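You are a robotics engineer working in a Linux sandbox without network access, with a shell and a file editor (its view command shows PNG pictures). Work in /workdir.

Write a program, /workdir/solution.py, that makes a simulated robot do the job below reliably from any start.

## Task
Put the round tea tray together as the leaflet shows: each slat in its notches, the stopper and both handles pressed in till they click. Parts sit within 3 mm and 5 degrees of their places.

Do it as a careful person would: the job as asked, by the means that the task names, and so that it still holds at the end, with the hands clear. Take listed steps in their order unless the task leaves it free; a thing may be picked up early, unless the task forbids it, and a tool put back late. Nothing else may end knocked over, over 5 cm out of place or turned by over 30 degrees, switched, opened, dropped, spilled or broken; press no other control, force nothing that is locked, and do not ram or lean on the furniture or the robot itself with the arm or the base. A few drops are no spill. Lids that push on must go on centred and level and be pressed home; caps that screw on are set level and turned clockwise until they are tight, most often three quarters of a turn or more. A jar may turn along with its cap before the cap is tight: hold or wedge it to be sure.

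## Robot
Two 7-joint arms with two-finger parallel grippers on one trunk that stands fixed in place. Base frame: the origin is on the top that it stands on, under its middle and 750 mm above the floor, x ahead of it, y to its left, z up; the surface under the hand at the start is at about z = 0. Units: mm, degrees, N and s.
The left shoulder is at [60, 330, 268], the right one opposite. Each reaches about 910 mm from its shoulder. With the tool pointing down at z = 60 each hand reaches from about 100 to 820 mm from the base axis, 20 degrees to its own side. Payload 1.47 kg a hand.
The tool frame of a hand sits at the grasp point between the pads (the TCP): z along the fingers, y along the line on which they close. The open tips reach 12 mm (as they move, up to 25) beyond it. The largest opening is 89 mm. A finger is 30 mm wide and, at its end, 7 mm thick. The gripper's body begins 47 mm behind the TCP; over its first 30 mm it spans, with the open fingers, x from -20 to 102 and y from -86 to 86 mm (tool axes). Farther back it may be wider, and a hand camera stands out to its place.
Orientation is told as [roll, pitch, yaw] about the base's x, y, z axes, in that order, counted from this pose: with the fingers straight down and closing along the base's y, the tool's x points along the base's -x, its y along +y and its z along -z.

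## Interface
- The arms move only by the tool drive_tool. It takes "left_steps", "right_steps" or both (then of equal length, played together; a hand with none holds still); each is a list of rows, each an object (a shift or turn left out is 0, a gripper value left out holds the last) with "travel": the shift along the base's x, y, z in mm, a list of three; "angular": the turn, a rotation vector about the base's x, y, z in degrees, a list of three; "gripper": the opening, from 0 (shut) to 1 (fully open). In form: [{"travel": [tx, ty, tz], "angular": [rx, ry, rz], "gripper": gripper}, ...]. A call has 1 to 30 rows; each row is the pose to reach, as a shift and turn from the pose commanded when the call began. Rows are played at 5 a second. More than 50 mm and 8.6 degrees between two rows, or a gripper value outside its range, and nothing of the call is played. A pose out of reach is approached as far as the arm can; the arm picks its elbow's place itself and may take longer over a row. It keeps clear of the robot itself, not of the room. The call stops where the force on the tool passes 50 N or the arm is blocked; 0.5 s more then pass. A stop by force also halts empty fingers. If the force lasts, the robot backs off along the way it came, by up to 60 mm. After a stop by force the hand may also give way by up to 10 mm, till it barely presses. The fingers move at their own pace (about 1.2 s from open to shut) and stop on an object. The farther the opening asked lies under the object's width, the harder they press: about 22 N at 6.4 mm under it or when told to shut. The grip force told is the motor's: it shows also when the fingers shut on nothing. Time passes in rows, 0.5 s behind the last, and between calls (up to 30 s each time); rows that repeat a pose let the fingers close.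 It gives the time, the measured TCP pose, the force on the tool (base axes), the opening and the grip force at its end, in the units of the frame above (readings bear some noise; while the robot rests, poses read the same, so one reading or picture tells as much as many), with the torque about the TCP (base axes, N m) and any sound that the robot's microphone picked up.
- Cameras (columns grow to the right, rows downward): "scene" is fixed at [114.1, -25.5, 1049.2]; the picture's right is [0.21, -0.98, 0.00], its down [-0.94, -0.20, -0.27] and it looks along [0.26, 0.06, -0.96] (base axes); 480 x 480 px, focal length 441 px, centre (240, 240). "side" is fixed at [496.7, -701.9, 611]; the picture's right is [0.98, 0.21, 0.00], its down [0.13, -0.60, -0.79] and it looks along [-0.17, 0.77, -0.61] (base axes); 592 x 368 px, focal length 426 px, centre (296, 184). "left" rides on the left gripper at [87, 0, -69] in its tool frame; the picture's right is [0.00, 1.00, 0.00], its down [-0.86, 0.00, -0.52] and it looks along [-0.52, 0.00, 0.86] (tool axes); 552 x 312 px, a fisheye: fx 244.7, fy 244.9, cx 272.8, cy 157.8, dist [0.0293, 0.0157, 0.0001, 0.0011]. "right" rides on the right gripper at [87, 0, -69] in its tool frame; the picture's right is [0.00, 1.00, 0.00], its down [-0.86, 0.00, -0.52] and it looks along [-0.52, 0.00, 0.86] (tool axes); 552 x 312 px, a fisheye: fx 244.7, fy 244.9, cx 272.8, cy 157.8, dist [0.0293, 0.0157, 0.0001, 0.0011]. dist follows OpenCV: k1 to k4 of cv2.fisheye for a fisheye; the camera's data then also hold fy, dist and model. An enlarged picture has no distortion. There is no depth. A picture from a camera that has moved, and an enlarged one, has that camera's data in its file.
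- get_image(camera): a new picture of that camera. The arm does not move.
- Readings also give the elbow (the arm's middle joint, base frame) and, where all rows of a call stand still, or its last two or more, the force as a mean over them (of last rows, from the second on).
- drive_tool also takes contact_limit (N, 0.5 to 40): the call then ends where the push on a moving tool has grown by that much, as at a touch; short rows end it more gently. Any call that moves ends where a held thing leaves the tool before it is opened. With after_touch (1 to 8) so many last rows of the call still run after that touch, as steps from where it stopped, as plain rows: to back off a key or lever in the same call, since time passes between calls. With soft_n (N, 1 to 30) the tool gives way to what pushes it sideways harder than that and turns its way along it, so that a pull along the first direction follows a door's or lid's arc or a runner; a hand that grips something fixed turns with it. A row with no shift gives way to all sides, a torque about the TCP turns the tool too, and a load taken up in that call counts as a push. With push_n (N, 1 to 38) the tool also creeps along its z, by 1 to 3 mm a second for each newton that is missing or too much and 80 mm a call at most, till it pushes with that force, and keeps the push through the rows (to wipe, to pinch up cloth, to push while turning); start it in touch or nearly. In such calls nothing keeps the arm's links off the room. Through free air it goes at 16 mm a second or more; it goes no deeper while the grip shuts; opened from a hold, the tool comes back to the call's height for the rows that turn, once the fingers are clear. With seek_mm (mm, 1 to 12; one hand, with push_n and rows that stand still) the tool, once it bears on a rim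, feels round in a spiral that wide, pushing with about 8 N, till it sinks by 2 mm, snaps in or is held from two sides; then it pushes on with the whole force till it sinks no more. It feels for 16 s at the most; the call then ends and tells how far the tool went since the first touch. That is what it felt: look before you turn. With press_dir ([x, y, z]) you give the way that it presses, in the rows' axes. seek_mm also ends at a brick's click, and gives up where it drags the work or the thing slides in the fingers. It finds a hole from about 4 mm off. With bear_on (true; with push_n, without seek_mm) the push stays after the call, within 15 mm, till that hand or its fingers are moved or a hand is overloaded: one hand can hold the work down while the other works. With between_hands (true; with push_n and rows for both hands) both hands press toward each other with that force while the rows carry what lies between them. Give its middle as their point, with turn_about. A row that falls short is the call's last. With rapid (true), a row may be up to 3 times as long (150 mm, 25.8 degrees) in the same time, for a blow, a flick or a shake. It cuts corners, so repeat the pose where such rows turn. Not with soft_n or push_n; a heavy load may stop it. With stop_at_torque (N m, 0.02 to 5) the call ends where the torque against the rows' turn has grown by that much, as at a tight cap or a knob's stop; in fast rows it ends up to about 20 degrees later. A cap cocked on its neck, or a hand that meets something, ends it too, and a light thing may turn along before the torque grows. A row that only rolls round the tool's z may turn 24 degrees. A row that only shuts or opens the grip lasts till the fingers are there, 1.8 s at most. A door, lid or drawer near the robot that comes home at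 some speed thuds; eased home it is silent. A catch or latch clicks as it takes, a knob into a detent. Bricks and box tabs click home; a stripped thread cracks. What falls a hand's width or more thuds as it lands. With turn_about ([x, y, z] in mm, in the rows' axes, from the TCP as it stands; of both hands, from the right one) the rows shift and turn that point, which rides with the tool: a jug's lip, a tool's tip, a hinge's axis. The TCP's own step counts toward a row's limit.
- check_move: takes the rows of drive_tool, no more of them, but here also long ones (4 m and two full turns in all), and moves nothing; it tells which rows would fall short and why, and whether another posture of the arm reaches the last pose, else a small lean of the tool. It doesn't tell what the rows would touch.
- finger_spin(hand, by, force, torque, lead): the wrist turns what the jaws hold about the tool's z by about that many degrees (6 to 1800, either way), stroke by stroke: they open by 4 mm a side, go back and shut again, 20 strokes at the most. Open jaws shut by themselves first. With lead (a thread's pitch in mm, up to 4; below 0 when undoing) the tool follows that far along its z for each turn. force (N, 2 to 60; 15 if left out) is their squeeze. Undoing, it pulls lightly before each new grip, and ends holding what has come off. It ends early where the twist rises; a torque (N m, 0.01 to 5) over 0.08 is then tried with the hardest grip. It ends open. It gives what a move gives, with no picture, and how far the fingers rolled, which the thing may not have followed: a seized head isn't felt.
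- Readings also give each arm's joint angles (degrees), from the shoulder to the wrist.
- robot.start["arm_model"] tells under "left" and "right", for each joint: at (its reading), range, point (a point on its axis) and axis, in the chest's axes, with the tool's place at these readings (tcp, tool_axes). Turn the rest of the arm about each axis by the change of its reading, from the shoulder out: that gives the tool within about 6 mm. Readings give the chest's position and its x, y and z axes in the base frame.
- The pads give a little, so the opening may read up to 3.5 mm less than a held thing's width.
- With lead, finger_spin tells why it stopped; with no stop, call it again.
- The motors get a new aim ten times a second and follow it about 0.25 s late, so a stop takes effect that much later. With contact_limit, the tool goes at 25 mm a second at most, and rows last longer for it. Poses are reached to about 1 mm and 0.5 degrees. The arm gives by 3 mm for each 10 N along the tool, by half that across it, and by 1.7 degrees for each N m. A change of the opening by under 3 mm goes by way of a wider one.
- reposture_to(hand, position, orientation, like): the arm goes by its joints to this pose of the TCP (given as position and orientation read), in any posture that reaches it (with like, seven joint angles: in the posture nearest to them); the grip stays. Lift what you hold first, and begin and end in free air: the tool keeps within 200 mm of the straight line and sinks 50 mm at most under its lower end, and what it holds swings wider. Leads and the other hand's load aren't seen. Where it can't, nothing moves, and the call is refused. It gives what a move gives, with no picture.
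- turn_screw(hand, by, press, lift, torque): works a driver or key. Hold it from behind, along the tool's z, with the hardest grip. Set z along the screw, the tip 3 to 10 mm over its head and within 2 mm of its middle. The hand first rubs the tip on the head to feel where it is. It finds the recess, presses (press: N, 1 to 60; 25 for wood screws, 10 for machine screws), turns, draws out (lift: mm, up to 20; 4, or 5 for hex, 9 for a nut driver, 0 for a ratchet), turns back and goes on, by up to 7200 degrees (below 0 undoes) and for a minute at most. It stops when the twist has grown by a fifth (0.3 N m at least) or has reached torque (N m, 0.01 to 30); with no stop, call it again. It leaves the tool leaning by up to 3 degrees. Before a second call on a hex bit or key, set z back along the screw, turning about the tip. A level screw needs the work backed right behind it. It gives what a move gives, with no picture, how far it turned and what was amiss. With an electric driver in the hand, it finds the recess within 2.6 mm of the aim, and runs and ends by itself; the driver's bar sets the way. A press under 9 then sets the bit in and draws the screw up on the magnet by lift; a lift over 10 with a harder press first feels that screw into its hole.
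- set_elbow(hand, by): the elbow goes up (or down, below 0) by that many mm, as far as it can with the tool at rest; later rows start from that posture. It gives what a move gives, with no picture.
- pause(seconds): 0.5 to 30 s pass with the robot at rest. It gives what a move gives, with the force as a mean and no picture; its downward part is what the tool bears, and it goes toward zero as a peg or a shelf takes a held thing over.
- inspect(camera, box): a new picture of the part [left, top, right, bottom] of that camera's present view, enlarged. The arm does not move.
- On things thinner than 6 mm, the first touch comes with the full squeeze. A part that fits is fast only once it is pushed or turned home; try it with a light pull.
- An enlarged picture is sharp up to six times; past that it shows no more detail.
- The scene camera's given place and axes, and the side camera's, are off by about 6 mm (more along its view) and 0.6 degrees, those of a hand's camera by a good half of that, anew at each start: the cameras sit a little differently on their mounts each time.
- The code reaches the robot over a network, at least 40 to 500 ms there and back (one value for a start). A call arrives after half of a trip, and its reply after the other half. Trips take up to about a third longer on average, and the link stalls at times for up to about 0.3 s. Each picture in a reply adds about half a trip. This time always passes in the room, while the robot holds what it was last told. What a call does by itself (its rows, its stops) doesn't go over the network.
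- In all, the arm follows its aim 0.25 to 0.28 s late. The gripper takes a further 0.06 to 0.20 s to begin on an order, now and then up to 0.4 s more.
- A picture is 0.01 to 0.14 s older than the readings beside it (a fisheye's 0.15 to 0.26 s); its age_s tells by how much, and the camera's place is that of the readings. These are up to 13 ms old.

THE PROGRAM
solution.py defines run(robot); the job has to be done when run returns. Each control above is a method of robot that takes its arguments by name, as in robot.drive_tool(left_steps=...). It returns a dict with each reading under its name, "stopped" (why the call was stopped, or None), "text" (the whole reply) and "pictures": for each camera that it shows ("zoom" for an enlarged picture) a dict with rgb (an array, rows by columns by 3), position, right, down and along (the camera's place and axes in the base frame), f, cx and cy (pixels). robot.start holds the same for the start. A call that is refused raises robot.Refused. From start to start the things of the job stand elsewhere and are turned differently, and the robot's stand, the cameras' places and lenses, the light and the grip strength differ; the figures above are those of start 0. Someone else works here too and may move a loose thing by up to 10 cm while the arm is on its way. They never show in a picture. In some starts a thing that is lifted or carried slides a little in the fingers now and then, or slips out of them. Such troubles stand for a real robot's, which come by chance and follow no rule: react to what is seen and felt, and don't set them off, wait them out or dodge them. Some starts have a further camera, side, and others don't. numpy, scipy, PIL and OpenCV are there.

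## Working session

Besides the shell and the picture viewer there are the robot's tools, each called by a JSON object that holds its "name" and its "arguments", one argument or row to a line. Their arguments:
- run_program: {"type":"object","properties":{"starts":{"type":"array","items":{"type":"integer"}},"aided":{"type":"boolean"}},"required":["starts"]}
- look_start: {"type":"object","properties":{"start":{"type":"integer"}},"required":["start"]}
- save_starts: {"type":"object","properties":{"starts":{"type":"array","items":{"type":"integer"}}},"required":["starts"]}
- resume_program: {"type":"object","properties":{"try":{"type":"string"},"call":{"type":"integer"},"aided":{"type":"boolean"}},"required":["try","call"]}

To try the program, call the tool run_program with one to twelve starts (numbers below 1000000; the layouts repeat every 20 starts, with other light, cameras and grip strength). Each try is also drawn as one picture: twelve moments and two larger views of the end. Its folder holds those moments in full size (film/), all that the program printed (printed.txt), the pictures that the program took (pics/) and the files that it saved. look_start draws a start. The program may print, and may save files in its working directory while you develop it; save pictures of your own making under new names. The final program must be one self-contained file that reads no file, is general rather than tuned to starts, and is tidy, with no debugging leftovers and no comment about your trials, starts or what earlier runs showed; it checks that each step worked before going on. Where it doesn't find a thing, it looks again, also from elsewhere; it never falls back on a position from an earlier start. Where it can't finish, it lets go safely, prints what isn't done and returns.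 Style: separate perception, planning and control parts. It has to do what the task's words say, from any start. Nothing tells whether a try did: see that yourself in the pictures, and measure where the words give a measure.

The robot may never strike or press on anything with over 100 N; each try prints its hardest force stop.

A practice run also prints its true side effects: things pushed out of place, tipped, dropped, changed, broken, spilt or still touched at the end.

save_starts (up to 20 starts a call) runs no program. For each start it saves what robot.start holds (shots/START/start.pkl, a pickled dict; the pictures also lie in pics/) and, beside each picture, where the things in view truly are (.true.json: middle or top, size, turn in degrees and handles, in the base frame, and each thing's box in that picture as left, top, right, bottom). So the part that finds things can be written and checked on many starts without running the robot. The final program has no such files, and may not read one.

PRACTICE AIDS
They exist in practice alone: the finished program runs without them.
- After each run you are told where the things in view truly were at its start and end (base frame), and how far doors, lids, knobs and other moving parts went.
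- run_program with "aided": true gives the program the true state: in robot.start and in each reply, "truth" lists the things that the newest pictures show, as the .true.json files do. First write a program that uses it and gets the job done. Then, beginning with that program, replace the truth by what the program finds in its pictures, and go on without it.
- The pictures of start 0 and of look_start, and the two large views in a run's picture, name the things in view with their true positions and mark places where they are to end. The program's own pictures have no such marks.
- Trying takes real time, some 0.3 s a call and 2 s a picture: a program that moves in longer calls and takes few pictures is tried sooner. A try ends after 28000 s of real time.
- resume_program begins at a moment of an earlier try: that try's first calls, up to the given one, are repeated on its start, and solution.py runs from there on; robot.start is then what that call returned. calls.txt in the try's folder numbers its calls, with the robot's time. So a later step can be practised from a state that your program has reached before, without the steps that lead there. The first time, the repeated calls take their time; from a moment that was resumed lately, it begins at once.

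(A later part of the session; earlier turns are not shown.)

{"name": "run_program", "arguments": {
  "starts": [406,408,409,412,417,411,414,416,418,419,415,402]
}}

```text
start 406: the program ran to its end; ended at 862 s after 498 calls; force stops 0; side effects: none; picture: runs/023_start406/film.png
truly, at the start (base frame, mm): longest dark slat middle [337.0, 333.0, 20.0], turned 0.0 degrees; long pale slat middle [288.0, 490.0, 17.0], turned -164.0 degrees; long pale slat middle [338.0, 391.0, 20.0], turned 0.0 degrees; short dark slat middle [248.0, 288.0, 17.0], turned -9.0 degrees; short dark slat middle [337.0, 362.0, 20.0], turned 0.0 degrees; short pale slat middle [456.0, 357.0, 20.0], turned 75.0 degrees; short pale slat middle [561.0, 323.0, 12.0], turned 180.0 degrees; notched bearer middle [300.0, -40.0, 4.0], turned 0.0 degrees; notched bearer middle [207.0, -239.0, 12.0], turned 178.0 degrees; brass handle middle [407.0, -73.0, 22.0], turned 4.0 degrees; brass handle middle [455.0, -187.0, 22.0], turned 48.0 degrees; red drain stopper middle [222.0, -161.0, 19.0], turned -135.0 degrees; kettle lid middle [506.0, -72.0, 207.0], turned to 80.0 degrees (shut 0.0, open 80.0); kettle lid button middle [502.0, -95.0, 148.0], slid to -0.0 (shut 0.0, open 3.0); stoneware cup middle [469.0, 87.0, 35.0], turned 111.0 degrees; electric kettle middle [511.0, -40.0, 74.0], turned -99.0 degrees
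truly, at the end (base frame, mm): longest dark slat middle [300.0, 99.0, 35.0], turned -88.0 degrees; long pale slat middle [278.0, 99.0, 35.0], turned 91.0 degrees; long pale slat middle [323.0, 99.0, 35.0], turned -88.0 degrees; short dark slat middle [255.0, 99.0, 35.0], turned -89.0 degrees; short dark slat middle [346.0, 99.0, 35.0], turned -88.0 degrees; short pale slat middle [369.0, 98.0, 35.0], turned 92.0 degrees; short pale slat middle [231.0, 100.0, 35.0], turned -89.0 degrees; notched bearer middle [300.0, 125.0, 22.0], turned -180.0 degrees; notched bearer middle [301.0, 73.0, 22.0], turned 180.0 degrees; brass handle middle [302.0, 205.0, 55.0], turned -90.0 degrees; brass handle middle [301.0, -7.0, 55.0], turned 91.0 degrees; red drain stopper middle [301.0, 99.0, 15.0], turned -107.0 degrees; slat board middle [382.0, 333.0, 7.0], turned -90.0 degrees; cleaning cloth middle [395.0, -361.0, 5.0]; kettle lid middle [506.0, -72.0, 207.0], turned to 80.0 degrees (shut 0.0, open 80.0); kettle lid button middle [502.0, -95.0, 148.0], slid to -0.0 (shut 0.0, open 3.0)
truly, parts that move: kettle lid turns from 0 (shut) to 80 (open) degrees: 80 at the start, 80 to 80 on the way, 80 at the end; kettle lid button slides from 0 (shut) to 3 (open) mm: -0 at the start, -0 to -0 on the way, -0 at the end; kettle switch turns from 0 (shut) to 14 (open) degrees: 0 at the start, 0 to 0 on the way, 0 at the end; earbud case lid turns from 0 (shut) to 100 (open) degrees: -0 at the start, -0 to -0 on the way, -0 at the end
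bearer: it lay too close to something to be gripped
The tray is put together.
calls 498 real 1708 cpu 163

start 408: the program ran to its end; ended at 804 s after 436 calls; force stops 0; side effects: none; picture: runs/023_start408/film.png
truly, at the start (base frame, mm): longest dark slat middle [317.0, 230.0, 20.0], turned 0.0 degrees; long pale slat middle [317.0, 172.0, 20.0], turned 0.0 degrees; long pale slat middle [317.0, 288.0, 20.0], turned 0.0 degrees; short dark slat middle [317.0, 201.0, 20.0], turned 0.0 degrees; short dark slat middle [317.0, 259.0, 20.0], turned 0.0 degrees; short pale slat middle [466.0, 326.0, 7.0], turned 176.0 degrees; short pale slat middle [290.0, 412.0, 17.0], turned 83.0 degrees; notched bearer middle [311.0, -165.0, 20.0], turned 0.0 degrees; notched bearer middle [312.0, -201.0, 20.0], turned 0.0 degrees; brass handle middle [223.0, -242.0, 11.0], turned 36.0 degrees; brass handle middle [501.0, -306.0, 22.0], turned -98.0 degrees; red drain stopper middle [389.0, -341.0, 11.0], turned 6.0 degrees; kettle lid middle [506.0, -172.0, 207.0], turned to 80.0 degrees (shut 0.0, open 80.0); kettle lid button middle [502.0, -195.0, 148.0], slid to -0.0 (shut 0.0, open 3.0); stoneware cup middle [468.0, -13.0, 35.0], turned 111.0 degrees; stoneware cup middle [469.0, 75.0, 35.0], turned 44.0 degrees
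truly, at the end (base frame, mm): longest dark slat middle [304.0, 0.0, 35.0], turned -90.0 degrees; long pale slat middle [281.0, 0.0, 35.0], turned -90.0 degrees; long pale slat middle [327.0, 0.0, 35.0], turned -90.0 degrees; short dark slat middle [258.0, 1.0, 35.0], turned -90.0 degrees; short dark slat middle [350.0, 0.0, 35.0], turned -90.0 degrees; short pale slat middle [373.0, 1.0, 35.0], turned 90.0 degrees; short pale slat middle [234.0, -1.0, 35.0], turned -90.0 degrees; notched bearer middle [304.0, -26.0, 22.0], turned 0.0 degrees; notched bearer middle [304.0, 26.0, 22.0], turned 0.0 degrees; brass handle middle [302.0, 106.0, 55.0], turned 90.0 degrees; brass handle middle [302.0, -106.0, 55.0], turned -90.0 degrees; red drain stopper middle [302.0, 0.0, 15.0], turned 112.0 degrees; kettle lid middle [506.0, -172.0, 207.0], turned to 80.0 degrees (shut 0.0, open 80.0); kettle lid button middle [502.0, -195.0, 148.0], slid to -0.0 (shut 0.0, open 3.0); mobile phone middle [295.0, 417.0, 5.0], turned -108.0 degrees; bearer board middle [312.0, -226.0, 9.0], turned -90.0 degrees
truly, parts that move: kettle lid turns from 0 (shut) to 80 (open) degrees: 80 at the start, 80 to 80 on the way, 80 at the end; kettle lid button slides from 0 (shut) to 3 (open) mm: -0 at the start, -0 to -0 on the way, -0 at the end; earbud case lid turns from 0 (shut) to 100 (open) degrees: -0 at the start, -0 to -0 on the way, -0 at the end; kettle switch turns from 0 (shut) to 14 (open) degrees: 0 at the start, 0 to 0 on the way, 0 at the end
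The tray is put together.
calls 428 real 1511 cpu 118

start 409: the program ran to its end; ended at 810 s after 429 calls; force stops 0; side effects: none; picture: runs/023_start409/film.png
truly, at the start (base frame, mm): longest dark slat middle [316.0, 185.0, 20.0], turned -1.0 degrees; long pale slat middle [315.0, 127.0, 20.0], turned -1.0 degrees; long pale slat middle [229.0, 290.0, 19.0], turned 141.0 degrees; short dark slat middle [316.0, 156.0, 20.0], turned -1.0 degrees; short dark slat middle [316.0, 214.0, 20.0], turned -1.0 degrees; short pale slat middle [343.0, 373.0, 13.0], turned 11.0 degrees; short pale slat middle [566.0, 171.0, 7.0], turned 123.0 degrees; notched bearer middle [287.0, -301.0, 20.0], turned 94.0 degrees; notched bearer middle [201.0, -345.0, 12.0], turned -77.0 degrees; brass handle middle [389.0, -327.0, 30.0], turned -170.0 degrees; brass handle middle [512.0, -332.0, 22.0], turned 5.0 degrees; red drain stopper middle [385.0, -256.0, 19.0], turned 6.0 degrees; kettle lid middle [506.0, -222.0, 207.0], turned to 80.0 degrees (shut 0.0, open 80.0); kettle lid button middle [502.0, -245.0, 148.0], slid to -0.0 (shut 0.0, open 3.0); slat board middle [361.0, 184.0, 7.0], turned -91.0 degrees; stoneware cup middle [469.0, 25.0, 35.0], turned 44.0 degrees
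truly, at the end (base frame, mm): longest dark slat middle [301.0, -50.0, 35.0], turned -89.0 degrees; long pale slat middle [323.0, -50.0, 35.0], turned -88.0 degrees; long pale slat middle [277.0, -50.0, 35.0], turned 91.0 degrees; short dark slat middle [254.0, -50.0, 35.0], turned -89.0 degrees; short dark slat middle [346.0, -50.0, 35.0], turned -89.0 degrees; short pale slat middle [231.0, -50.0, 35.0], turned -89.0 degrees; short pale slat middle [369.0, -50.0, 35.0], turned 92.0 degrees; notched bearer middle [301.0, -77.0, 22.0], turned 0.0 degrees; notched bearer middle [300.0, -24.0, 22.0], turned -180.0 degrees; brass handle middle [301.0, 56.0, 55.0], turned -90.0 degrees; brass handle middle [302.0, -156.0, 55.0], turned 91.0 degrees; red drain stopper middle [301.0, -50.0, 15.0], turned -56.0 degrees; kettle lid middle [506.0, -222.0, 207.0], turned to 80.0 degrees (shut 0.0, open 80.0); kettle lid button middle [502.0, -245.0, 148.0], slid to -0.0 (shut 0.0, open 3.0); bearer board middle [299.0, -281.0, 9.0], turned -85.0 degrees; mobile phone middle [229.0, 364.0, 5.0], turned -71.0 degrees
truly, parts that move: kettle lid turns from 0 (shut) to 80 (open) degrees: 80 at the start, 80 to 80 on the way, 80 at the end; kettle lid button slides from 0 (shut) to 3 (open) mm: -0 at the start, -0 to -0 on the way, -0 at the end; kettle switch turns from 0 (shut) to 14 (open) degrees: 0 at the start, 0 to 0 on the way, 0 at the end; earbud case lid turns from 0 (shut) to 100 (open) degrees: -0 at the start, -0 to -0 on the way, -0 at the end
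The tray is put together.
calls 429 real 1511 cpu 114

start 412: the program ran to its end; ended at 969 s after 495 calls; force stops 0; side effects: none; picture: runs/023_start412/film.png
truly, at the start (base frame, mm): longest dark slat middle [267.0, 280.0, 20.0], turned 0.0 degrees; long pale slat middle [266.0, 214.0, 20.0], turned 167.0 degrees; long pale slat middle [267.0, 338.0, 20.0], turned 0.0 degrees; short dark slat middle [321.0, 399.0, 17.0], turned -148.0 degrees; short dark slat middle [267.0, 309.0, 20.0], turned 0.0 degrees; short pale slat middle [510.0, 231.0, 7.0], turned 164.0 degrees; short pale slat middle [444.0, 372.0, 7.0], turned 178.0 degrees; notched bearer middle [247.0, -109.0, 20.0], turned 1.0 degrees; notched bearer middle [210.0, -175.0, 18.0], turned 0.0 degrees; brass handle middle [352.0, -198.0, 10.0], turned 10.0 degrees; brass handle middle [154.0, -309.0, 22.0], turned 47.0 degrees; red drain stopper middle [157.0, -239.0, 19.0], turned 8.0 degrees; kettle lid button middle [452.0, -145.0, 148.0], slid to -0.0 (shut 0.0, open 3.0); kettle lid middle [456.0, -122.0, 207.0], turned to 80.0 degrees (shut 0.0, open 80.0); leather tray middle [584.0, -511.0, 11.0], turned -89.0 degrees; kettle switch middle [451.0, -151.0, 16.0], turned to 0.0 degrees (shut 0.0, open 14.0)
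truly, at the end (base frame, mm): longest dark slat middle [253.0, 50.0, 35.0], turned -90.0 degrees; long pale slat middle [276.0, 49.0, 35.0], turned 90.0 degrees; long pale slat middle [230.0, 50.0, 35.0], turned -90.0 degrees; short dark slat middle [208.0, 50.0, 35.0], turned 90.0 degrees; short dark slat middle [299.0, 50.0, 35.0], turned -90.0 degrees; short pale slat middle [322.0, 51.0, 35.0], turned -90.0 degrees; short pale slat middle [185.0, 51.0, 35.0], turned 90.0 degrees; notched bearer middle [253.0, 76.0, 22.0], turned 0.0 degrees; notched bearer middle [253.0, 24.0, 22.0], turned -180.0 degrees; brass handle middle [402.0, -249.0, 5.0], turned 0.0 degrees; brass handle middle [154.0, -309.0, 22.0], turned 47.0 degrees; red drain stopper middle [252.0, 50.0, 15.0], turned 63.0 degrees; kettle lid middle [456.0, -122.0, 207.0], turned to 80.0 degrees (shut 0.0, open 80.0); kettle lid button middle [452.0, -145.0, 148.0], slid to -0.0 (shut 0.0, open 3.0); slat board middle [312.0, 280.0, 7.0], turned -90.0 degrees; cleaning cloth middle [345.0, -411.0, 5.0]
truly, parts that move: kettle lid button slides from 0 (shut) to 3 (open) mm: -0 at the start, -0 to -0 on the way, -0 at the end; kettle lid turns from 0 (shut) to 80 (open) degrees: 80 at the start, 80 to 80 on the way, 80 at the end; kettle switch turns from 0 (shut) to 14 (open) degrees: 0 at the start, 0 to 0 on the way, 0 at the end; earbud case lid turns from 0 (shut) to 100 (open) degrees: -0 at the start, -0 to -0 on the way, -0 at the end
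handle: the fingers met something on the way down
handle: it lay too close to something to be gripped
handle: the fingers met something on the way down
handle: it lay too close to something to be gripped
handle: the fingers met something on the way down
handle: it cannot be fitted from this grip
handle: the fingers met something on the way down
handle: it lay too close to something to be gripped
handle: the fingers met something on the way down
handle: it lay too close to something to be gripped
handle: the fingers met something on the way down
handle: it lay too close to something to be gripped
Not fitted: handle, handle
calls 488 real 1728 cpu 191

start 417: the program ran to its end; ended at 837 s after 468 calls; force stops 0; side effects: none; picture: runs/023_start417/film.png
truly, at the start (base frame, mm): longest dark slat middle [317.0, 180.0, 20.0], turned 0.0 degrees; long pale slat middle [265.0, 65.0, 7.0], turned -6.0 degrees; long pale slat middle [317.0, 238.0, 20.0], turned 0.0 degrees; short dark slat middle [543.0, 243.0, 7.0], turned -103.0 degrees; short dark slat middle [317.0, 209.0, 20.0], turned 0.0 degrees; short pale slat middle [379.0, 300.0, 12.0], turned 120.0 degrees; short pale slat middle [302.0, 300.0, 17.0], turned -71.0 degrees; notched bearer middle [302.0, -220.0, 20.0], turned 0.0 degrees; notched bearer middle [332.0, -194.0, 12.0], turned 177.0 degrees; brass handle middle [236.0, -291.0, 30.0], turned 88.0 degrees; brass handle middle [420.0, -337.0, 10.0], turned 124.0 degrees; red drain stopper middle [219.0, -408.0, 11.0], turned 79.0 degrees; kettle lid middle [506.0, -222.0, 207.0], turned to 80.0 degrees (shut 0.0, open 80.0); kettle lid button middle [502.0, -245.0, 148.0], slid to -0.0 (shut 0.0, open 3.0);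 earbud case lid middle [432.0, 396.0, 20.0], turned to -0.0 degrees (shut 0.0, open 100.0); earbud case middle [432.0, 396.0, 7.0], turned -66.0 degrees
truly, at the end (base frame, mm): longest dark slat middle [303.0, -51.0, 35.0], turned -90.0 degrees; long pale slat middle [280.0, -51.0, 35.0], turned -90.0 degrees; long pale slat middle [326.0, -51.0, 35.0], turned -90.0 degrees; short dark slat middle [258.0, -51.0, 35.0], turned 90.0 degrees; short dark slat middle [349.0, -50.0, 35.0], turned -90.0 degrees; short pale slat middle [234.0, -52.0, 35.0], turned 90.0 degrees; short pale slat middle [372.0, -51.0, 35.0], turned -91.0 degrees; notched bearer middle [303.0, -25.0, 22.0], turned 0.0 degrees; notched bearer middle [303.0, -77.0, 22.0], turned 180.0 degrees; brass handle middle [302.0, 55.0, 55.0], turned 90.0 degrees; brass handle middle [301.0, -157.0, 55.0], turned 90.0 degrees; red drain stopper middle [301.0, -51.0, 15.0], turned -33.0 degrees; kettle lid middle [506.0, -222.0, 207.0], turned to 80.0 degrees (shut 0.0, open 80.0); kettle lid button middle [502.0, -245.0, 148.0], slid to -0.0 (shut 0.0, open 3.0); mobile phone middle [280.0, 332.0, 5.0], turned -89.0 degrees; bearer board middle [302.0, -282.0, 9.0], turned -90.0 degrees
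truly, parts that move: kettle lid turns from 0 (shut) to 80 (open) degrees: 80 at the start, 80 to 80 on the way, 80 at the end; kettle lid button slides from 0 (shut) to 3 (open) mm: -0 at the start, -0 to -0 on the way, -0 at the end; earbud case lid turns from 0 (shut) to 100 (open) degrees: -0 at the start, -0 to -0 on the way, -0 at the end; kettle switch turns from 0 (shut) to 14 (open) degrees: 0 at the start, 0 to 0 on the way, 0 at the end
long pale slat: it has moved
The tray is put together.
calls 468 real 1582 cpu 148

start 411: the program ran to its end; ended at 828 s after 432 calls; force stops 0; side effects: none; picture: runs/023_start411/film.png
truly, at the start (base frame, mm): longest dark slat middle [304.0, 240.0, 20.0], turned -2.0 degrees; long pale slat middle [302.0, 182.0, 20.0], turned -2.0 degrees; long pale slat middle [232.0, 361.0, 17.0], turned 51.0 degrees; short dark slat middle [422.0, 321.0, 13.0], turned 167.0 degrees; short dark slat middle [323.0, 341.0, 17.0], turned -84.0 degrees; short pale slat middle [434.0, 235.0, 20.0], turned -92.0 degrees; short pale slat middle [497.0, 205.0, 15.0], turned -157.0 degrees; notched bearer middle [283.0, -167.0, 20.0], turned -4.0 degrees; notched bearer middle [281.0, -203.0, 20.0], turned -4.0 degrees; brass handle middle [220.0, -391.0, 22.0], turned 80.0 degrees; brass handle middle [450.0, -260.0, 22.0], turned 81.0 degrees; red drain stopper middle [334.0, -342.0, 9.0], turned 1.0 degrees; kettle lid middle [506.0, -172.0, 207.0], turned to 80.0 degrees (shut 0.0, open 80.0); kettle lid button middle [502.0, -195.0, 148.0], slid to -0.0 (shut 0.0, open 3.0); earbud case lid middle [432.0, 446.0, 20.0], turned to -0.0 degrees (shut 0.0, open 100.0); earbud case middle [432.0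, 446.0, 7.0], turned -66.0 degrees
truly, at the end (base frame, mm): longest dark slat middle [300.0, 0.0, 35.0], turned -91.0 degrees; long pale slat middle [323.0, -1.0, 35.0], turned -91.0 degrees; long pale slat middle [277.0, 1.0, 35.0], turned -91.0 degrees; short dark slat middle [347.0, 1.0, 35.0], turned 89.0 degrees; short dark slat middle [255.0, 0.0, 35.0], turned -91.0 degrees; short pale slat middle [231.0, 0.0, 35.0], turned -91.0 degrees; short pale slat middle [370.0, 1.0, 35.0], turned -90.0 degrees; notched bearer middle [300.0, -26.0, 22.0], turned 0.0 degrees; notched bearer middle [301.0, 26.0, 22.0], turned 0.0 degrees; brass handle middle [302.0, 106.0, 55.0], turned 91.0 degrees; brass handle middle [302.0, -106.0, 55.0], turned 90.0 degrees; red drain stopper middle [302.0, 0.0, 15.0], turned 135.0 degrees; kettle lid middle [506.0, -172.0, 207.0], turned to 80.0 degrees (shut 0.0, open 80.0); kettle lid button middle [502.0, -195.0, 148.0], slid to -0.0 (shut 0.0, open 3.0); mobile phone middle [305.0, 389.0, 5.0], turned -86.0 degrees; slat board middle [348.0, 239.0, 7.0], turned -92.0 degrees
truly, parts that move: kettle lid turns from 0 (shut) to 80 (open) degrees: 80 at the start, 80 to 80 on the way, 80 at the end; kettle lid button slides from 0 (shut) to 3 (open) mm: -0 at the start, -0 to -0 on the way, -0 at the end; earbud case lid turns from 0 (shut) to 100 (open) degrees: -0 at the start, -0 to -0 on the way, -0 at the end; kettle switch turns from 0 (shut) to 14 (open) degrees: 0 at the start, 0 to 0 on the way, 0 at the end
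stopper: it cannot be fitted from this grip
The tray is put together.
calls 430 real 1515 cpu 122

start 414: the program ran to its end; ended at 923 s after 513 calls; force stops 0; side effects: none; picture: runs/023_start414/film.png
truly, at the start (base frame, mm): longest dark slat middle [477.0, 283.0, 7.0], turned -91.0 degrees; long pale slat middle [267.0, 222.0, 20.0], turned 0.0 degrees; long pale slat middle [267.0, 338.0, 20.0], turned 0.0 degrees; short dark slat middle [267.0, 251.0, 20.0], turned 0.0 degrees; short dark slat middle [255.0, 398.0, 16.0], turned -29.0 degrees; short pale slat middle [397.0, 280.0, 20.0], turned -90.0 degrees; short pale slat middle [437.0, 280.0, 20.0], turned -90.0 degrees; notched bearer middle [267.0, -111.0, 21.0], turned 8.0 degrees; notched bearer middle [252.0, -156.0, 20.0], turned 0.0 degrees; brass handle middle [272.0, -271.0, 22.0], turned 97.0 degrees; brass handle middle [194.0, -254.0, 13.0], turned 110.0 degrees; red drain stopper middle [354.0, -244.0, 11.0], turned 71.0 degrees; kettle lid middle [456.0, -122.0, 207.0], turned to 80.0 degrees (shut 0.0, open 80.0); kettle lid button middle [452.0, -145.0, 148.0], slid to -0.0 (shut 0.0, open 3.0); bottle cap middle [650.0, 523.0, 174.0], turned -52.0 degrees; electric kettle middle [461.0, -90.0, 74.0], turned -99.0 degrees
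truly, at the end (base frame, mm): longest dark slat middle [253.0, 49.0, 35.0], turned -89.0 degrees; long pale slat middle [230.0, 50.0, 35.0], turned -89.0 degrees; long pale slat middle [275.0, 50.0, 35.0], turned -89.0 degrees; short dark slat middle [298.0, 50.0, 35.0], turned -89.0 degrees; short dark slat middle [207.0, 49.0, 35.0], turned -89.0 degrees; short pale slat middle [321.0, 50.0, 35.0], turned -89.0 degrees; short pale slat middle [184.0, 49.0, 35.0], turned -89.0 degrees; notched bearer middle [252.0, 76.0, 22.0], turned 0.0 degrees; notched bearer middle [253.0, 24.0, 22.0], turned 0.0 degrees; brass handle middle [252.0, 156.0, 55.0], turned -90.0 degrees; brass handle middle [252.0, -56.0, 55.0], turned 89.0 degrees; red drain stopper middle [252.0, 50.0, 15.0], turned 6.0 degrees; kettle lid middle [455.0, -127.0, 207.0], turned to 80.0 degrees (shut 0.0, open 80.0); kettle lid button middle [452.0, -150.0, 148.0], slid to -0.0 (shut 0.0, open 3.0); slat board middle [312.0, 280.0, 7.0], turned -90.0 degrees; cleaning cloth middle [345.0, -411.0, 5.0]
truly, parts that move: kettle lid turns from 0 (shut) to 80 (open) degrees: 80 at the start, 80 to 80 on the way, 80 at the end; kettle lid button slides from 0 (shut) to 3 (open) mm: -0 at the start, -0 to -0 on the way, -0 at the end; earbud case lid turns from 0 (shut) to 100 (open) degrees: -0 at the start, -0 to -0 on the way, -0 at the end; kettle switch turns from 0 (shut) to 14 (open) degrees: 0 at the start, 0 to 0 on the way, 0 at the end
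handle: the fingers met something on the way down
handle: it slipped out of the fingers
The tray is put together.
calls 508 real 1727 cpu 138

start 416: the program ran to its end; ended at 823 s after 429 calls; force stops 0; side effects: none; picture: runs/023_start416/film.png
truly, at the start (base frame, mm): longest dark slat middle [442.0, 249.0, 15.0], turned -10.0 degrees; long pale slat middle [221.0, 227.0, 20.0], turned -11.0 degrees; long pale slat middle [242.0, 403.0, 17.0], turned 110.0 degrees; short dark slat middle [234.0, 271.0, 20.0], turned 172.0 degrees; short dark slat middle [467.0, 207.0, 15.0], turned -177.0 degrees; short pale slat middle [354.0, 377.0, 17.0], turned -99.0 degrees; short pale slat middle [444.0, 320.0, 15.0], turned -42.0 degrees; notched bearer middle [274.0, -160.0, 20.0], turned 6.0 degrees; notched bearer middle [278.0, -196.0, 20.0], turned 6.0 degrees; brass handle middle [360.0, -291.0, 16.0], turned 96.0 degrees; brass handle middle [455.0, -291.0, 22.0], turned -15.0 degrees; red drain stopper middle [301.0, -345.0, 11.0], turned -5.0 degrees; kettle lid middle [506.0, -172.0, 207.0], turned to 80.0 degrees (shut 0.0, open 80.0); kettle lid button middle [502.0, -195.0, 148.0], slid to -0.0 (shut 0.0, open 3.0); earbud case lid middle [432.0, 446.0, 20.0], turned to -0.0 degrees (shut 0.0, open 100.0); earbud case middle [432.0, 446.0, 7.0], turned -66.0 degrees
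truly, at the end (base frame, mm): longest dark slat middle [302.0, -1.0, 35.0], turned 90.0 degrees; long pale slat middle [324.0, -1.0, 35.0], turned -90.0 degrees; long pale slat middle [279.0, 0.0, 35.0], turned 90.0 degrees; short dark slat middle [256.0, 0.0, 35.0], turned 90.0 degrees; short dark slat middle [347.0, -1.0, 35.0], turned 90.0 degrees; short pale slat middle [370.0, 0.0, 35.0], turned 90.0 degrees; short pale slat middle [233.0, -1.0, 35.0], turned -90.0 degrees; notched bearer middle [301.0, -26.0, 22.0], turned 0.0 degrees; notched bearer middle [301.0, 26.0, 22.0], turned 0.0 degrees; brass handle middle [302.0, -106.0, 55.0], turned 90.0 degrees; brass handle middle [302.0, 106.0, 55.0], turned 91.0 degrees; red drain stopper middle [302.0, 0.0, 15.0], turned 57.0 degrees; kettle lid middle [506.0, -172.0, 207.0], turned to 80.0 degrees (shut 0.0, open 80.0); kettle lid button middle [502.0, -195.0, 148.0], slid to -0.0 (shut 0.0, open 3.0); slat board middle [321.0, 263.0, 7.0], turned -97.0 degrees; mobile phone middle [292.0, 417.0, 5.0], turned -91.0 degrees
truly, parts that move: kettle lid turns from 0 (shut) to 80 (open) degrees: 80 at the start, 80 to 80 on the way, 80 at the end; kettle lid button slides from 0 (shut) to 3 (open) mm: -0 at the start, -0 to -0 on the way, -0 at the end; earbud case lid turns from 0 (shut) to 100 (open) degrees: -0 at the start, -0 to -0 on the way, -0 at the end; kettle switch turns from 0 (shut) to 14 (open) degrees: 0 at the start, 0 to 0 on the way, 0 at the end
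The tray is put together.
calls 426 real 1491 cpu 122

start 418: the program ran to its end; ended at 932 s after 448 calls; force stops 0; side effects: none; picture: runs/023_start418/film.png
truly, at the start (base frame, mm): longest dark slat middle [267.0, 180.0, 20.0], turned 0.0 degrees; long pale slat middle [267.0, 122.0, 20.0], turned 0.0 degrees; long pale slat middle [370.0, 286.0, 13.0], turned 80.0 degrees; short dark slat middle [267.0, 151.0, 20.0], turned 0.0 degrees; short dark slat middle [216.0, 307.0, 17.0], turned 145.0 degrees; short pale slat middle [477.0, 254.0, 13.0], turned 157.0 degrees; short pale slat middle [536.0, 170.0, 7.0], turned 105.0 degrees; notched bearer middle [243.0, -208.0, 20.0], turned 1.0 degrees; notched bearer middle [243.0, -244.0, 20.0], turned 1.0 degrees; brass handle middle [363.0, -211.0, 22.0], turned 7.0 degrees; brass handle middle [254.0, -328.0, 30.0], turned 106.0 degrees; red drain stopper middle [406.0, -330.0, 11.0], turned -19.0 degrees; kettle lid middle [456.0, -222.0, 207.0], turned to 80.0 degrees (shut 0.0, open 80.0); kettle lid button middle [452.0, -245.0, 148.0], slid to -0.0 (shut 0.0, open 3.0); electric kettle middle [461.0, -190.0, 74.0], turned -99.0 degrees; stoneware cup middle [419.0, -63.0, 35.0], turned 111.0 degrees
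truly, at the end (base frame, mm): longest dark slat middle [251.0, -51.0, 35.0], turned -89.0 degrees; long pale slat middle [228.0, -50.0, 35.0], turned -89.0 degrees; long pale slat middle [274.0, -49.0, 35.0], turned -89.0 degrees; short dark slat middle [297.0, -51.0, 35.0], turned -89.0 degrees; short dark slat middle [206.0, -51.0, 35.0], turned 91.0 degrees; short pale slat middle [182.0, -50.0, 35.0], turned -89.0 degrees; short pale slat middle [320.0, -50.0, 35.0], turned 91.0 degrees; notched bearer middle [251.0, -24.0, 22.0], turned 0.0 degrees; notched bearer middle [252.0, -76.0, 22.0], turned 0.0 degrees; brass handle middle [252.0, -156.0, 55.0], turned -90.0 degrees; brass handle middle [252.0, 56.0, 55.0], turned 90.0 degrees; red drain stopper middle [252.0, -50.0, 15.0], turned -67.0 degrees; kettle lid middle [456.0, -222.0, 207.0], turned to 80.0 degrees (shut 0.0, open 80.0); kettle lid button middle [452.0, -245.0, 148.0], slid to -0.0 (shut 0.0, open 3.0); earbud case lid middle [382.0, 396.0, 20.0], turned to -0.0 degrees (shut 0.0, open 100.0); mobile phone middle [263.0, 329.0, 5.0], turned -84.0 degrees
truly, parts that move: kettle lid turns from 0 (shut) to 80 (open) degrees: 80 at the start, 80 to 80 on the way, 80 at the end; kettle lid button slides from 0 (shut) to 3 (open) mm: -0 at the start, -0 to -0 on the way, -0 at the end; earbud case lid turns from 0 (shut) to 100 (open) degrees: -0 at the start, -0 to -0 on the way, -0 at the end; kettle switch turns from 0 (shut) to 14 (open) degrees: 0 at the start, 0 to 0 on the way, 0 at the end
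stopper: it has moved
The tray is put together.
calls 442 real 1631 cpu 143

start 419: the program ran to its end; ended at 337 s after 198 calls; force stops 0; side effects: none; picture: runs/023_start419/film.png
truly, at the start (base frame, mm): longest dark slat middle [319.0, 229.0, 20.0], turned 0.0 degrees; long pale slat middle [319.0, 171.0, 20.0], turned 0.0 degrees; long pale slat middle [396.0, 300.0, 19.0], turned 5.0 degrees; short dark slat middle [319.0, 200.0, 20.0], turned 0.0 degrees; short dark slat middle [232.0, 322.0, 16.0], turned 95.0 degrees; short pale slat middle [325.0, 378.0, 17.0], turned 26.0 degrees; short pale slat middle [544.0, 215.0, 11.0], turned 134.0 degrees; notched bearer middle [290.0, -240.0, 20.0], turned -93.0 degrees; notched bearer middle [278.0, -136.0, 12.0], turned 179.0 degrees; brass handle middle [233.0, -245.0, 30.0], turned -135.0 degrees; brass handle middle [396.0, -333.0, 10.0], turned 66.0 degrees; red drain stopper middle [258.0, -191.0, 18.0], turned 113.0 degrees; kettle lid middle [506.0, -172.0, 207.0], turned to 80.0 degrees (shut 0.0, open 80.0); kettle lid button middle [502.0, -195.0, 148.0], slid to -0.0 (shut 0.0, open 3.0); earbud case lid middle [432.0, 446.0, 20.0], turned to -0.0 degrees (shut 0.0, open 100.0); stoneware cup middle [469.0, -13.0, 35.0], turned 111.0 degrees
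truly, at the end (base frame, mm): longest dark slat middle [319.0, 229.0, 20.0], turned 0.0 degrees; long pale slat middle [319.0, 171.0, 20.0], turned 0.0 degrees; long pale slat middle [396.0, 300.0, 19.0], turned 5.0 degrees; short dark slat middle [319.0, 200.0, 20.0], turned 0.0 degrees; short dark slat middle [232.0, 322.0, 16.0], turned 95.0 degrees; short pale slat middle [325.0, 378.0, 17.0], turned 26.0 degrees; short pale slat middle [544.0, 215.0, 11.0], turned 134.0 degrees; notched bearer middle [302.0, 26.0, 22.0], turned -180.0 degrees; notched bearer middle [278.0, -136.0, 12.0], turned 179.0 degrees; brass handle middle [233.0, -245.0, 30.0], turned -135.0 degrees; brass handle middle [396.0, -333.0, 10.0], turned 66.0 degrees; red drain stopper middle [302.0, 0.0, 15.0], turned -58.0 degrees; kettle lid middle [506.0, -172.0, 207.0], turned to 80.0 degrees (shut 0.0, open 80.0); kettle lid button middle [502.0, -195.0, 148.0], slid to -0.0 (shut 0.0, open 3.0); mobile phone middle [304.0, 403.0, 5.0], turned -63.0 degrees; bearer board middle [302.0, -232.0, 9.0], turned -90.0 degrees
truly, parts that move: kettle lid turns from 0 (shut) to 80 (open) degrees: 80 at the start, 80 to 80 on the way, 80 at the end; kettle lid button slides from 0 (shut) to 3 (open) mm: -0 at the start, -0 to -0 on the way, -0 at the end; earbud case lid turns from 0 (shut) to 100 (open) degrees: -0 at the start, -0 to -0 on the way, -0 at the end; kettle switch turns from 0 (shut) to 14 (open) degrees: 0 at the start, 0 to 0 on the way, 0 at the end
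bearer: it has moved
bearer: it has moved
bearer: it has moved
bearer: it has moved
bearer: it has moved
bearer: it has moved
bearer: it has moved
bearer: it has moved
bearer: it has moved
bearer: it has moved
bearer: it has moved
bearer: it has moved
Not fitted: bearer, longest dark slat, long pale slat, long pale slat, short dark slat, short dark slat, short pale slat, short pale slat, handle, handle
calls 198 real 699 cpu 85

start 415: the program ran to its end; ended at 849 s after 421 calls; force stops 0; side effects: none; picture: runs/023_start415/film.png
truly, at the start (base frame, mm): longest dark slat middle [317.0, 180.0, 20.0], turned 0.0 degrees; long pale slat middle [248.0, 111.0, 18.0], turned 21.0 degrees; long pale slat middle [221.0, 290.0, 13.0], turned 124.0 degrees; short dark slat middle [375.0, 301.0, 18.0], turned -107.0 degrees; short dark slat middle [317.0, 209.0, 20.0], turned 0.0 degrees; short pale slat middle [548.0, 184.0, 7.0], turned 93.0 degrees; short pale slat middle [446.0, 268.0, 14.0], turned 115.0 degrees; notched bearer middle [296.0, -203.0, 20.0], turned -2.0 degrees; notched bearer middle [295.0, -239.0, 20.0], turned -2.0 degrees; brass handle middle [302.0, -279.0, 30.0], turned -73.0 degrees; brass handle middle [184.0, -275.0, 10.0], turned -180.0 degrees; red drain stopper middle [435.0, -321.0, 11.0], turned 117.0 degrees; kettle lid middle [506.0, -222.0, 207.0], turned to 80.0 degrees (shut 0.0, open 80.0); bottle cap middle [700.0, 423.0, 174.0], turned -52.0 degrees; earbud case lid middle [432.0, 396.0, 20.0], turned to -0.0 degrees (shut 0.0, open 100.0); lipstick middle [474.0, 403.0, 6.0], turned -74.0 degrees
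truly, at the end (base frame, mm): longest dark slat middle [303.0, -52.0, 35.0], turned -91.0 degrees; long pale slat middle [280.0, -51.0, 35.0], turned -91.0 degrees; long pale slat middle [326.0, -50.0, 35.0], turned 89.0 degrees; short dark slat middle [257.0, -51.0, 35.0], turned 89.0 degrees; short dark slat middle [348.0, -51.0, 35.0], turned -91.0 degrees; short pale slat middle [372.0, -50.0, 35.0], turned 89.0 degrees; short pale slat middle [234.0, -50.0, 35.0], turned 88.0 degrees; notched bearer middle [302.0, -77.0, 22.0], turned 0.0 degrees; notched bearer middle [303.0, -25.0, 22.0], turned 0.0 degrees; brass handle middle [302.0, 56.0, 55.0], turned -89.0 degrees; brass handle middle [302.0, -156.0, 55.0], turned -89.0 degrees; red drain stopper middle [302.0, -50.0, 15.0], turned 178.0 degrees; kettle lid middle [506.0, -222.0, 207.0], turned to 80.0 degrees (shut 0.0, open 80.0); kettle lid button middle [502.0, -245.0, 148.0], slid to -0.0 (shut 0.0, open 3.0); mobile phone middle [313.0, 329.0, 5.0], turned -84.0 degrees; bearer board middle [294.0, -265.0, 9.0], turned -92.0 degrees
truly, parts that move: kettle lid turns from 0 (shut) to 80 (open) degrees: 80 at the start, 80 to 80 on the way, 80 at the end; earbud case lid turns from 0 (shut) to 100 (open) degrees: -0 at the start, -0 to -0 on the way, -0 at the end; kettle lid button slides from 0 (shut) to 3 (open) mm: -0 at the start, -0 to -0 on the way, -0 at the end; kettle switch turns from 0 (shut) to 14 (open) degrees: 0 at the start, 0 to 0 on the way, 0 at the end
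handle: it cannot be fitted from this grip
The tray is put together.
calls 421 real 1510 cpu 111

start 402: the program ran to its end; ended at 1265 s after 607 calls; force stops 0; side effects: none; picture: runs/023_start402/film.png
truly, at the start (base frame, mm): longest dark slat middle [317.0, 230.0, 20.0], turned 0.0 degrees; long pale slat middle [403.0, 174.0, 18.0], turned -172.0 degrees; long pale slat middle [317.0, 288.0, 20.0], turned 0.0 degrees; short dark slat middle [315.0, 397.0, 17.0], turned 146.0 degrees; short dark slat middle [317.0, 259.0, 20.0], turned 0.0 degrees; short pale slat middle [513.0, 323.0, 7.0], turned -4.0 degrees; short pale slat middle [561.0, 205.0, 7.0], turned 116.0 degrees; notched bearer middle [312.0, -163.0, 20.0], turned -6.0 degrees; notched bearer middle [309.0, -199.0, 20.0], turned -6.0 degrees; brass handle middle [209.0, -242.0, 11.0], turned -167.0 degrees; brass handle middle [343.0, -294.0, 14.0], turned -33.0 degrees; red drain stopper middle [257.0, -298.0, 19.0], turned -82.0 degrees; kettle lid middle [506.0, -172.0, 207.0], turned to 80.0 degrees (shut 0.0, open 80.0); kettle lid button middle [502.0, -195.0, 148.0], slid to -0.0 (shut 0.0, open 3.0); earbud case lid middle [432.0, 446.0, 20.0], turned to -0.0 degrees (shut 0.0, open 100.0); earbud case middle [432.0, 446.0, 7.0], turned -66.0 degrees
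truly, at the end (base frame, mm): longest dark slat middle [300.0, -1.0, 35.0], turned -90.0 degrees; long pale slat middle [277.0, 0.0, 35.0], turned 90.0 degrees; long pale slat middle [323.0, 0.0, 35.0], turned -90.0 degrees; short dark slat middle [254.0, -1.0, 35.0], turned 90.0 degrees; short dark slat middle [346.0, 1.0, 35.0], turned -90.0 degrees; short pale slat middle [231.0, 0.0, 35.0], turned -90.0 degrees; short pale slat middle [369.0, 0.0, 35.0], turned 90.0 degrees; notched bearer middle [300.0, 26.0, 22.0], turned 0.0 degrees; notched bearer middle [300.0, -26.0, 22.0], turned 0.0 degrees; brass handle middle [302.0, -106.0, 55.0], turned -90.0 degrees; brass handle middle [301.0, 106.0, 55.0], turned -90.0 degrees; red drain stopper middle [301.0, 0.0, 15.0], turned -109.0 degrees; kettle lid middle [506.0, -172.0, 207.0], turned to 80.0 degrees (shut 0.0, open 80.0); kettle lid button middle [502.0, -195.0, 148.0], slid to -0.0 (shut 0.0, open 3.0); mobile phone middle [285.0, 400.0, 5.0], turned -102.0 degrees; bearer board middle [306.0, -225.0, 9.0], turned -96.0 degrees
truly, parts that move: kettle lid turns from 0 (shut) to 80 (open) degrees: 80 at the start, 80 to 80 on the way, 80 at the end; kettle lid button slides from 0 (shut) to 3 (open) mm: -0 at the start, -0 to -0 on the way, -0 at the end; earbud case lid turns from 0 (shut) to 100 (open) degrees: -0 at the start, -0 to -0 on the way, -0 at the end; kettle switch turns from 0 (shut) to 14 (open) degrees: 0 at the start, 0 to 0 on the way, 0 at the end
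short pale slat: it does not sit in its place
short pale slat: it lay too close to something to be gripped
short pale slat: it lay too close to something to be gripped
short pale slat: it lay too close to something to be gripped
short pale slat: it lay too close to something to be gripped
short pale slat: the fingers did not close on it as they should
short pale slat: it lay too close to something to be gripped
handle: the fingers met something on the way down
handle: it cannot be fitted from this grip
short dark slat: the fingers did not close on it as they should
The tray is put together.
calls 605 real 2169 cpu 205
```

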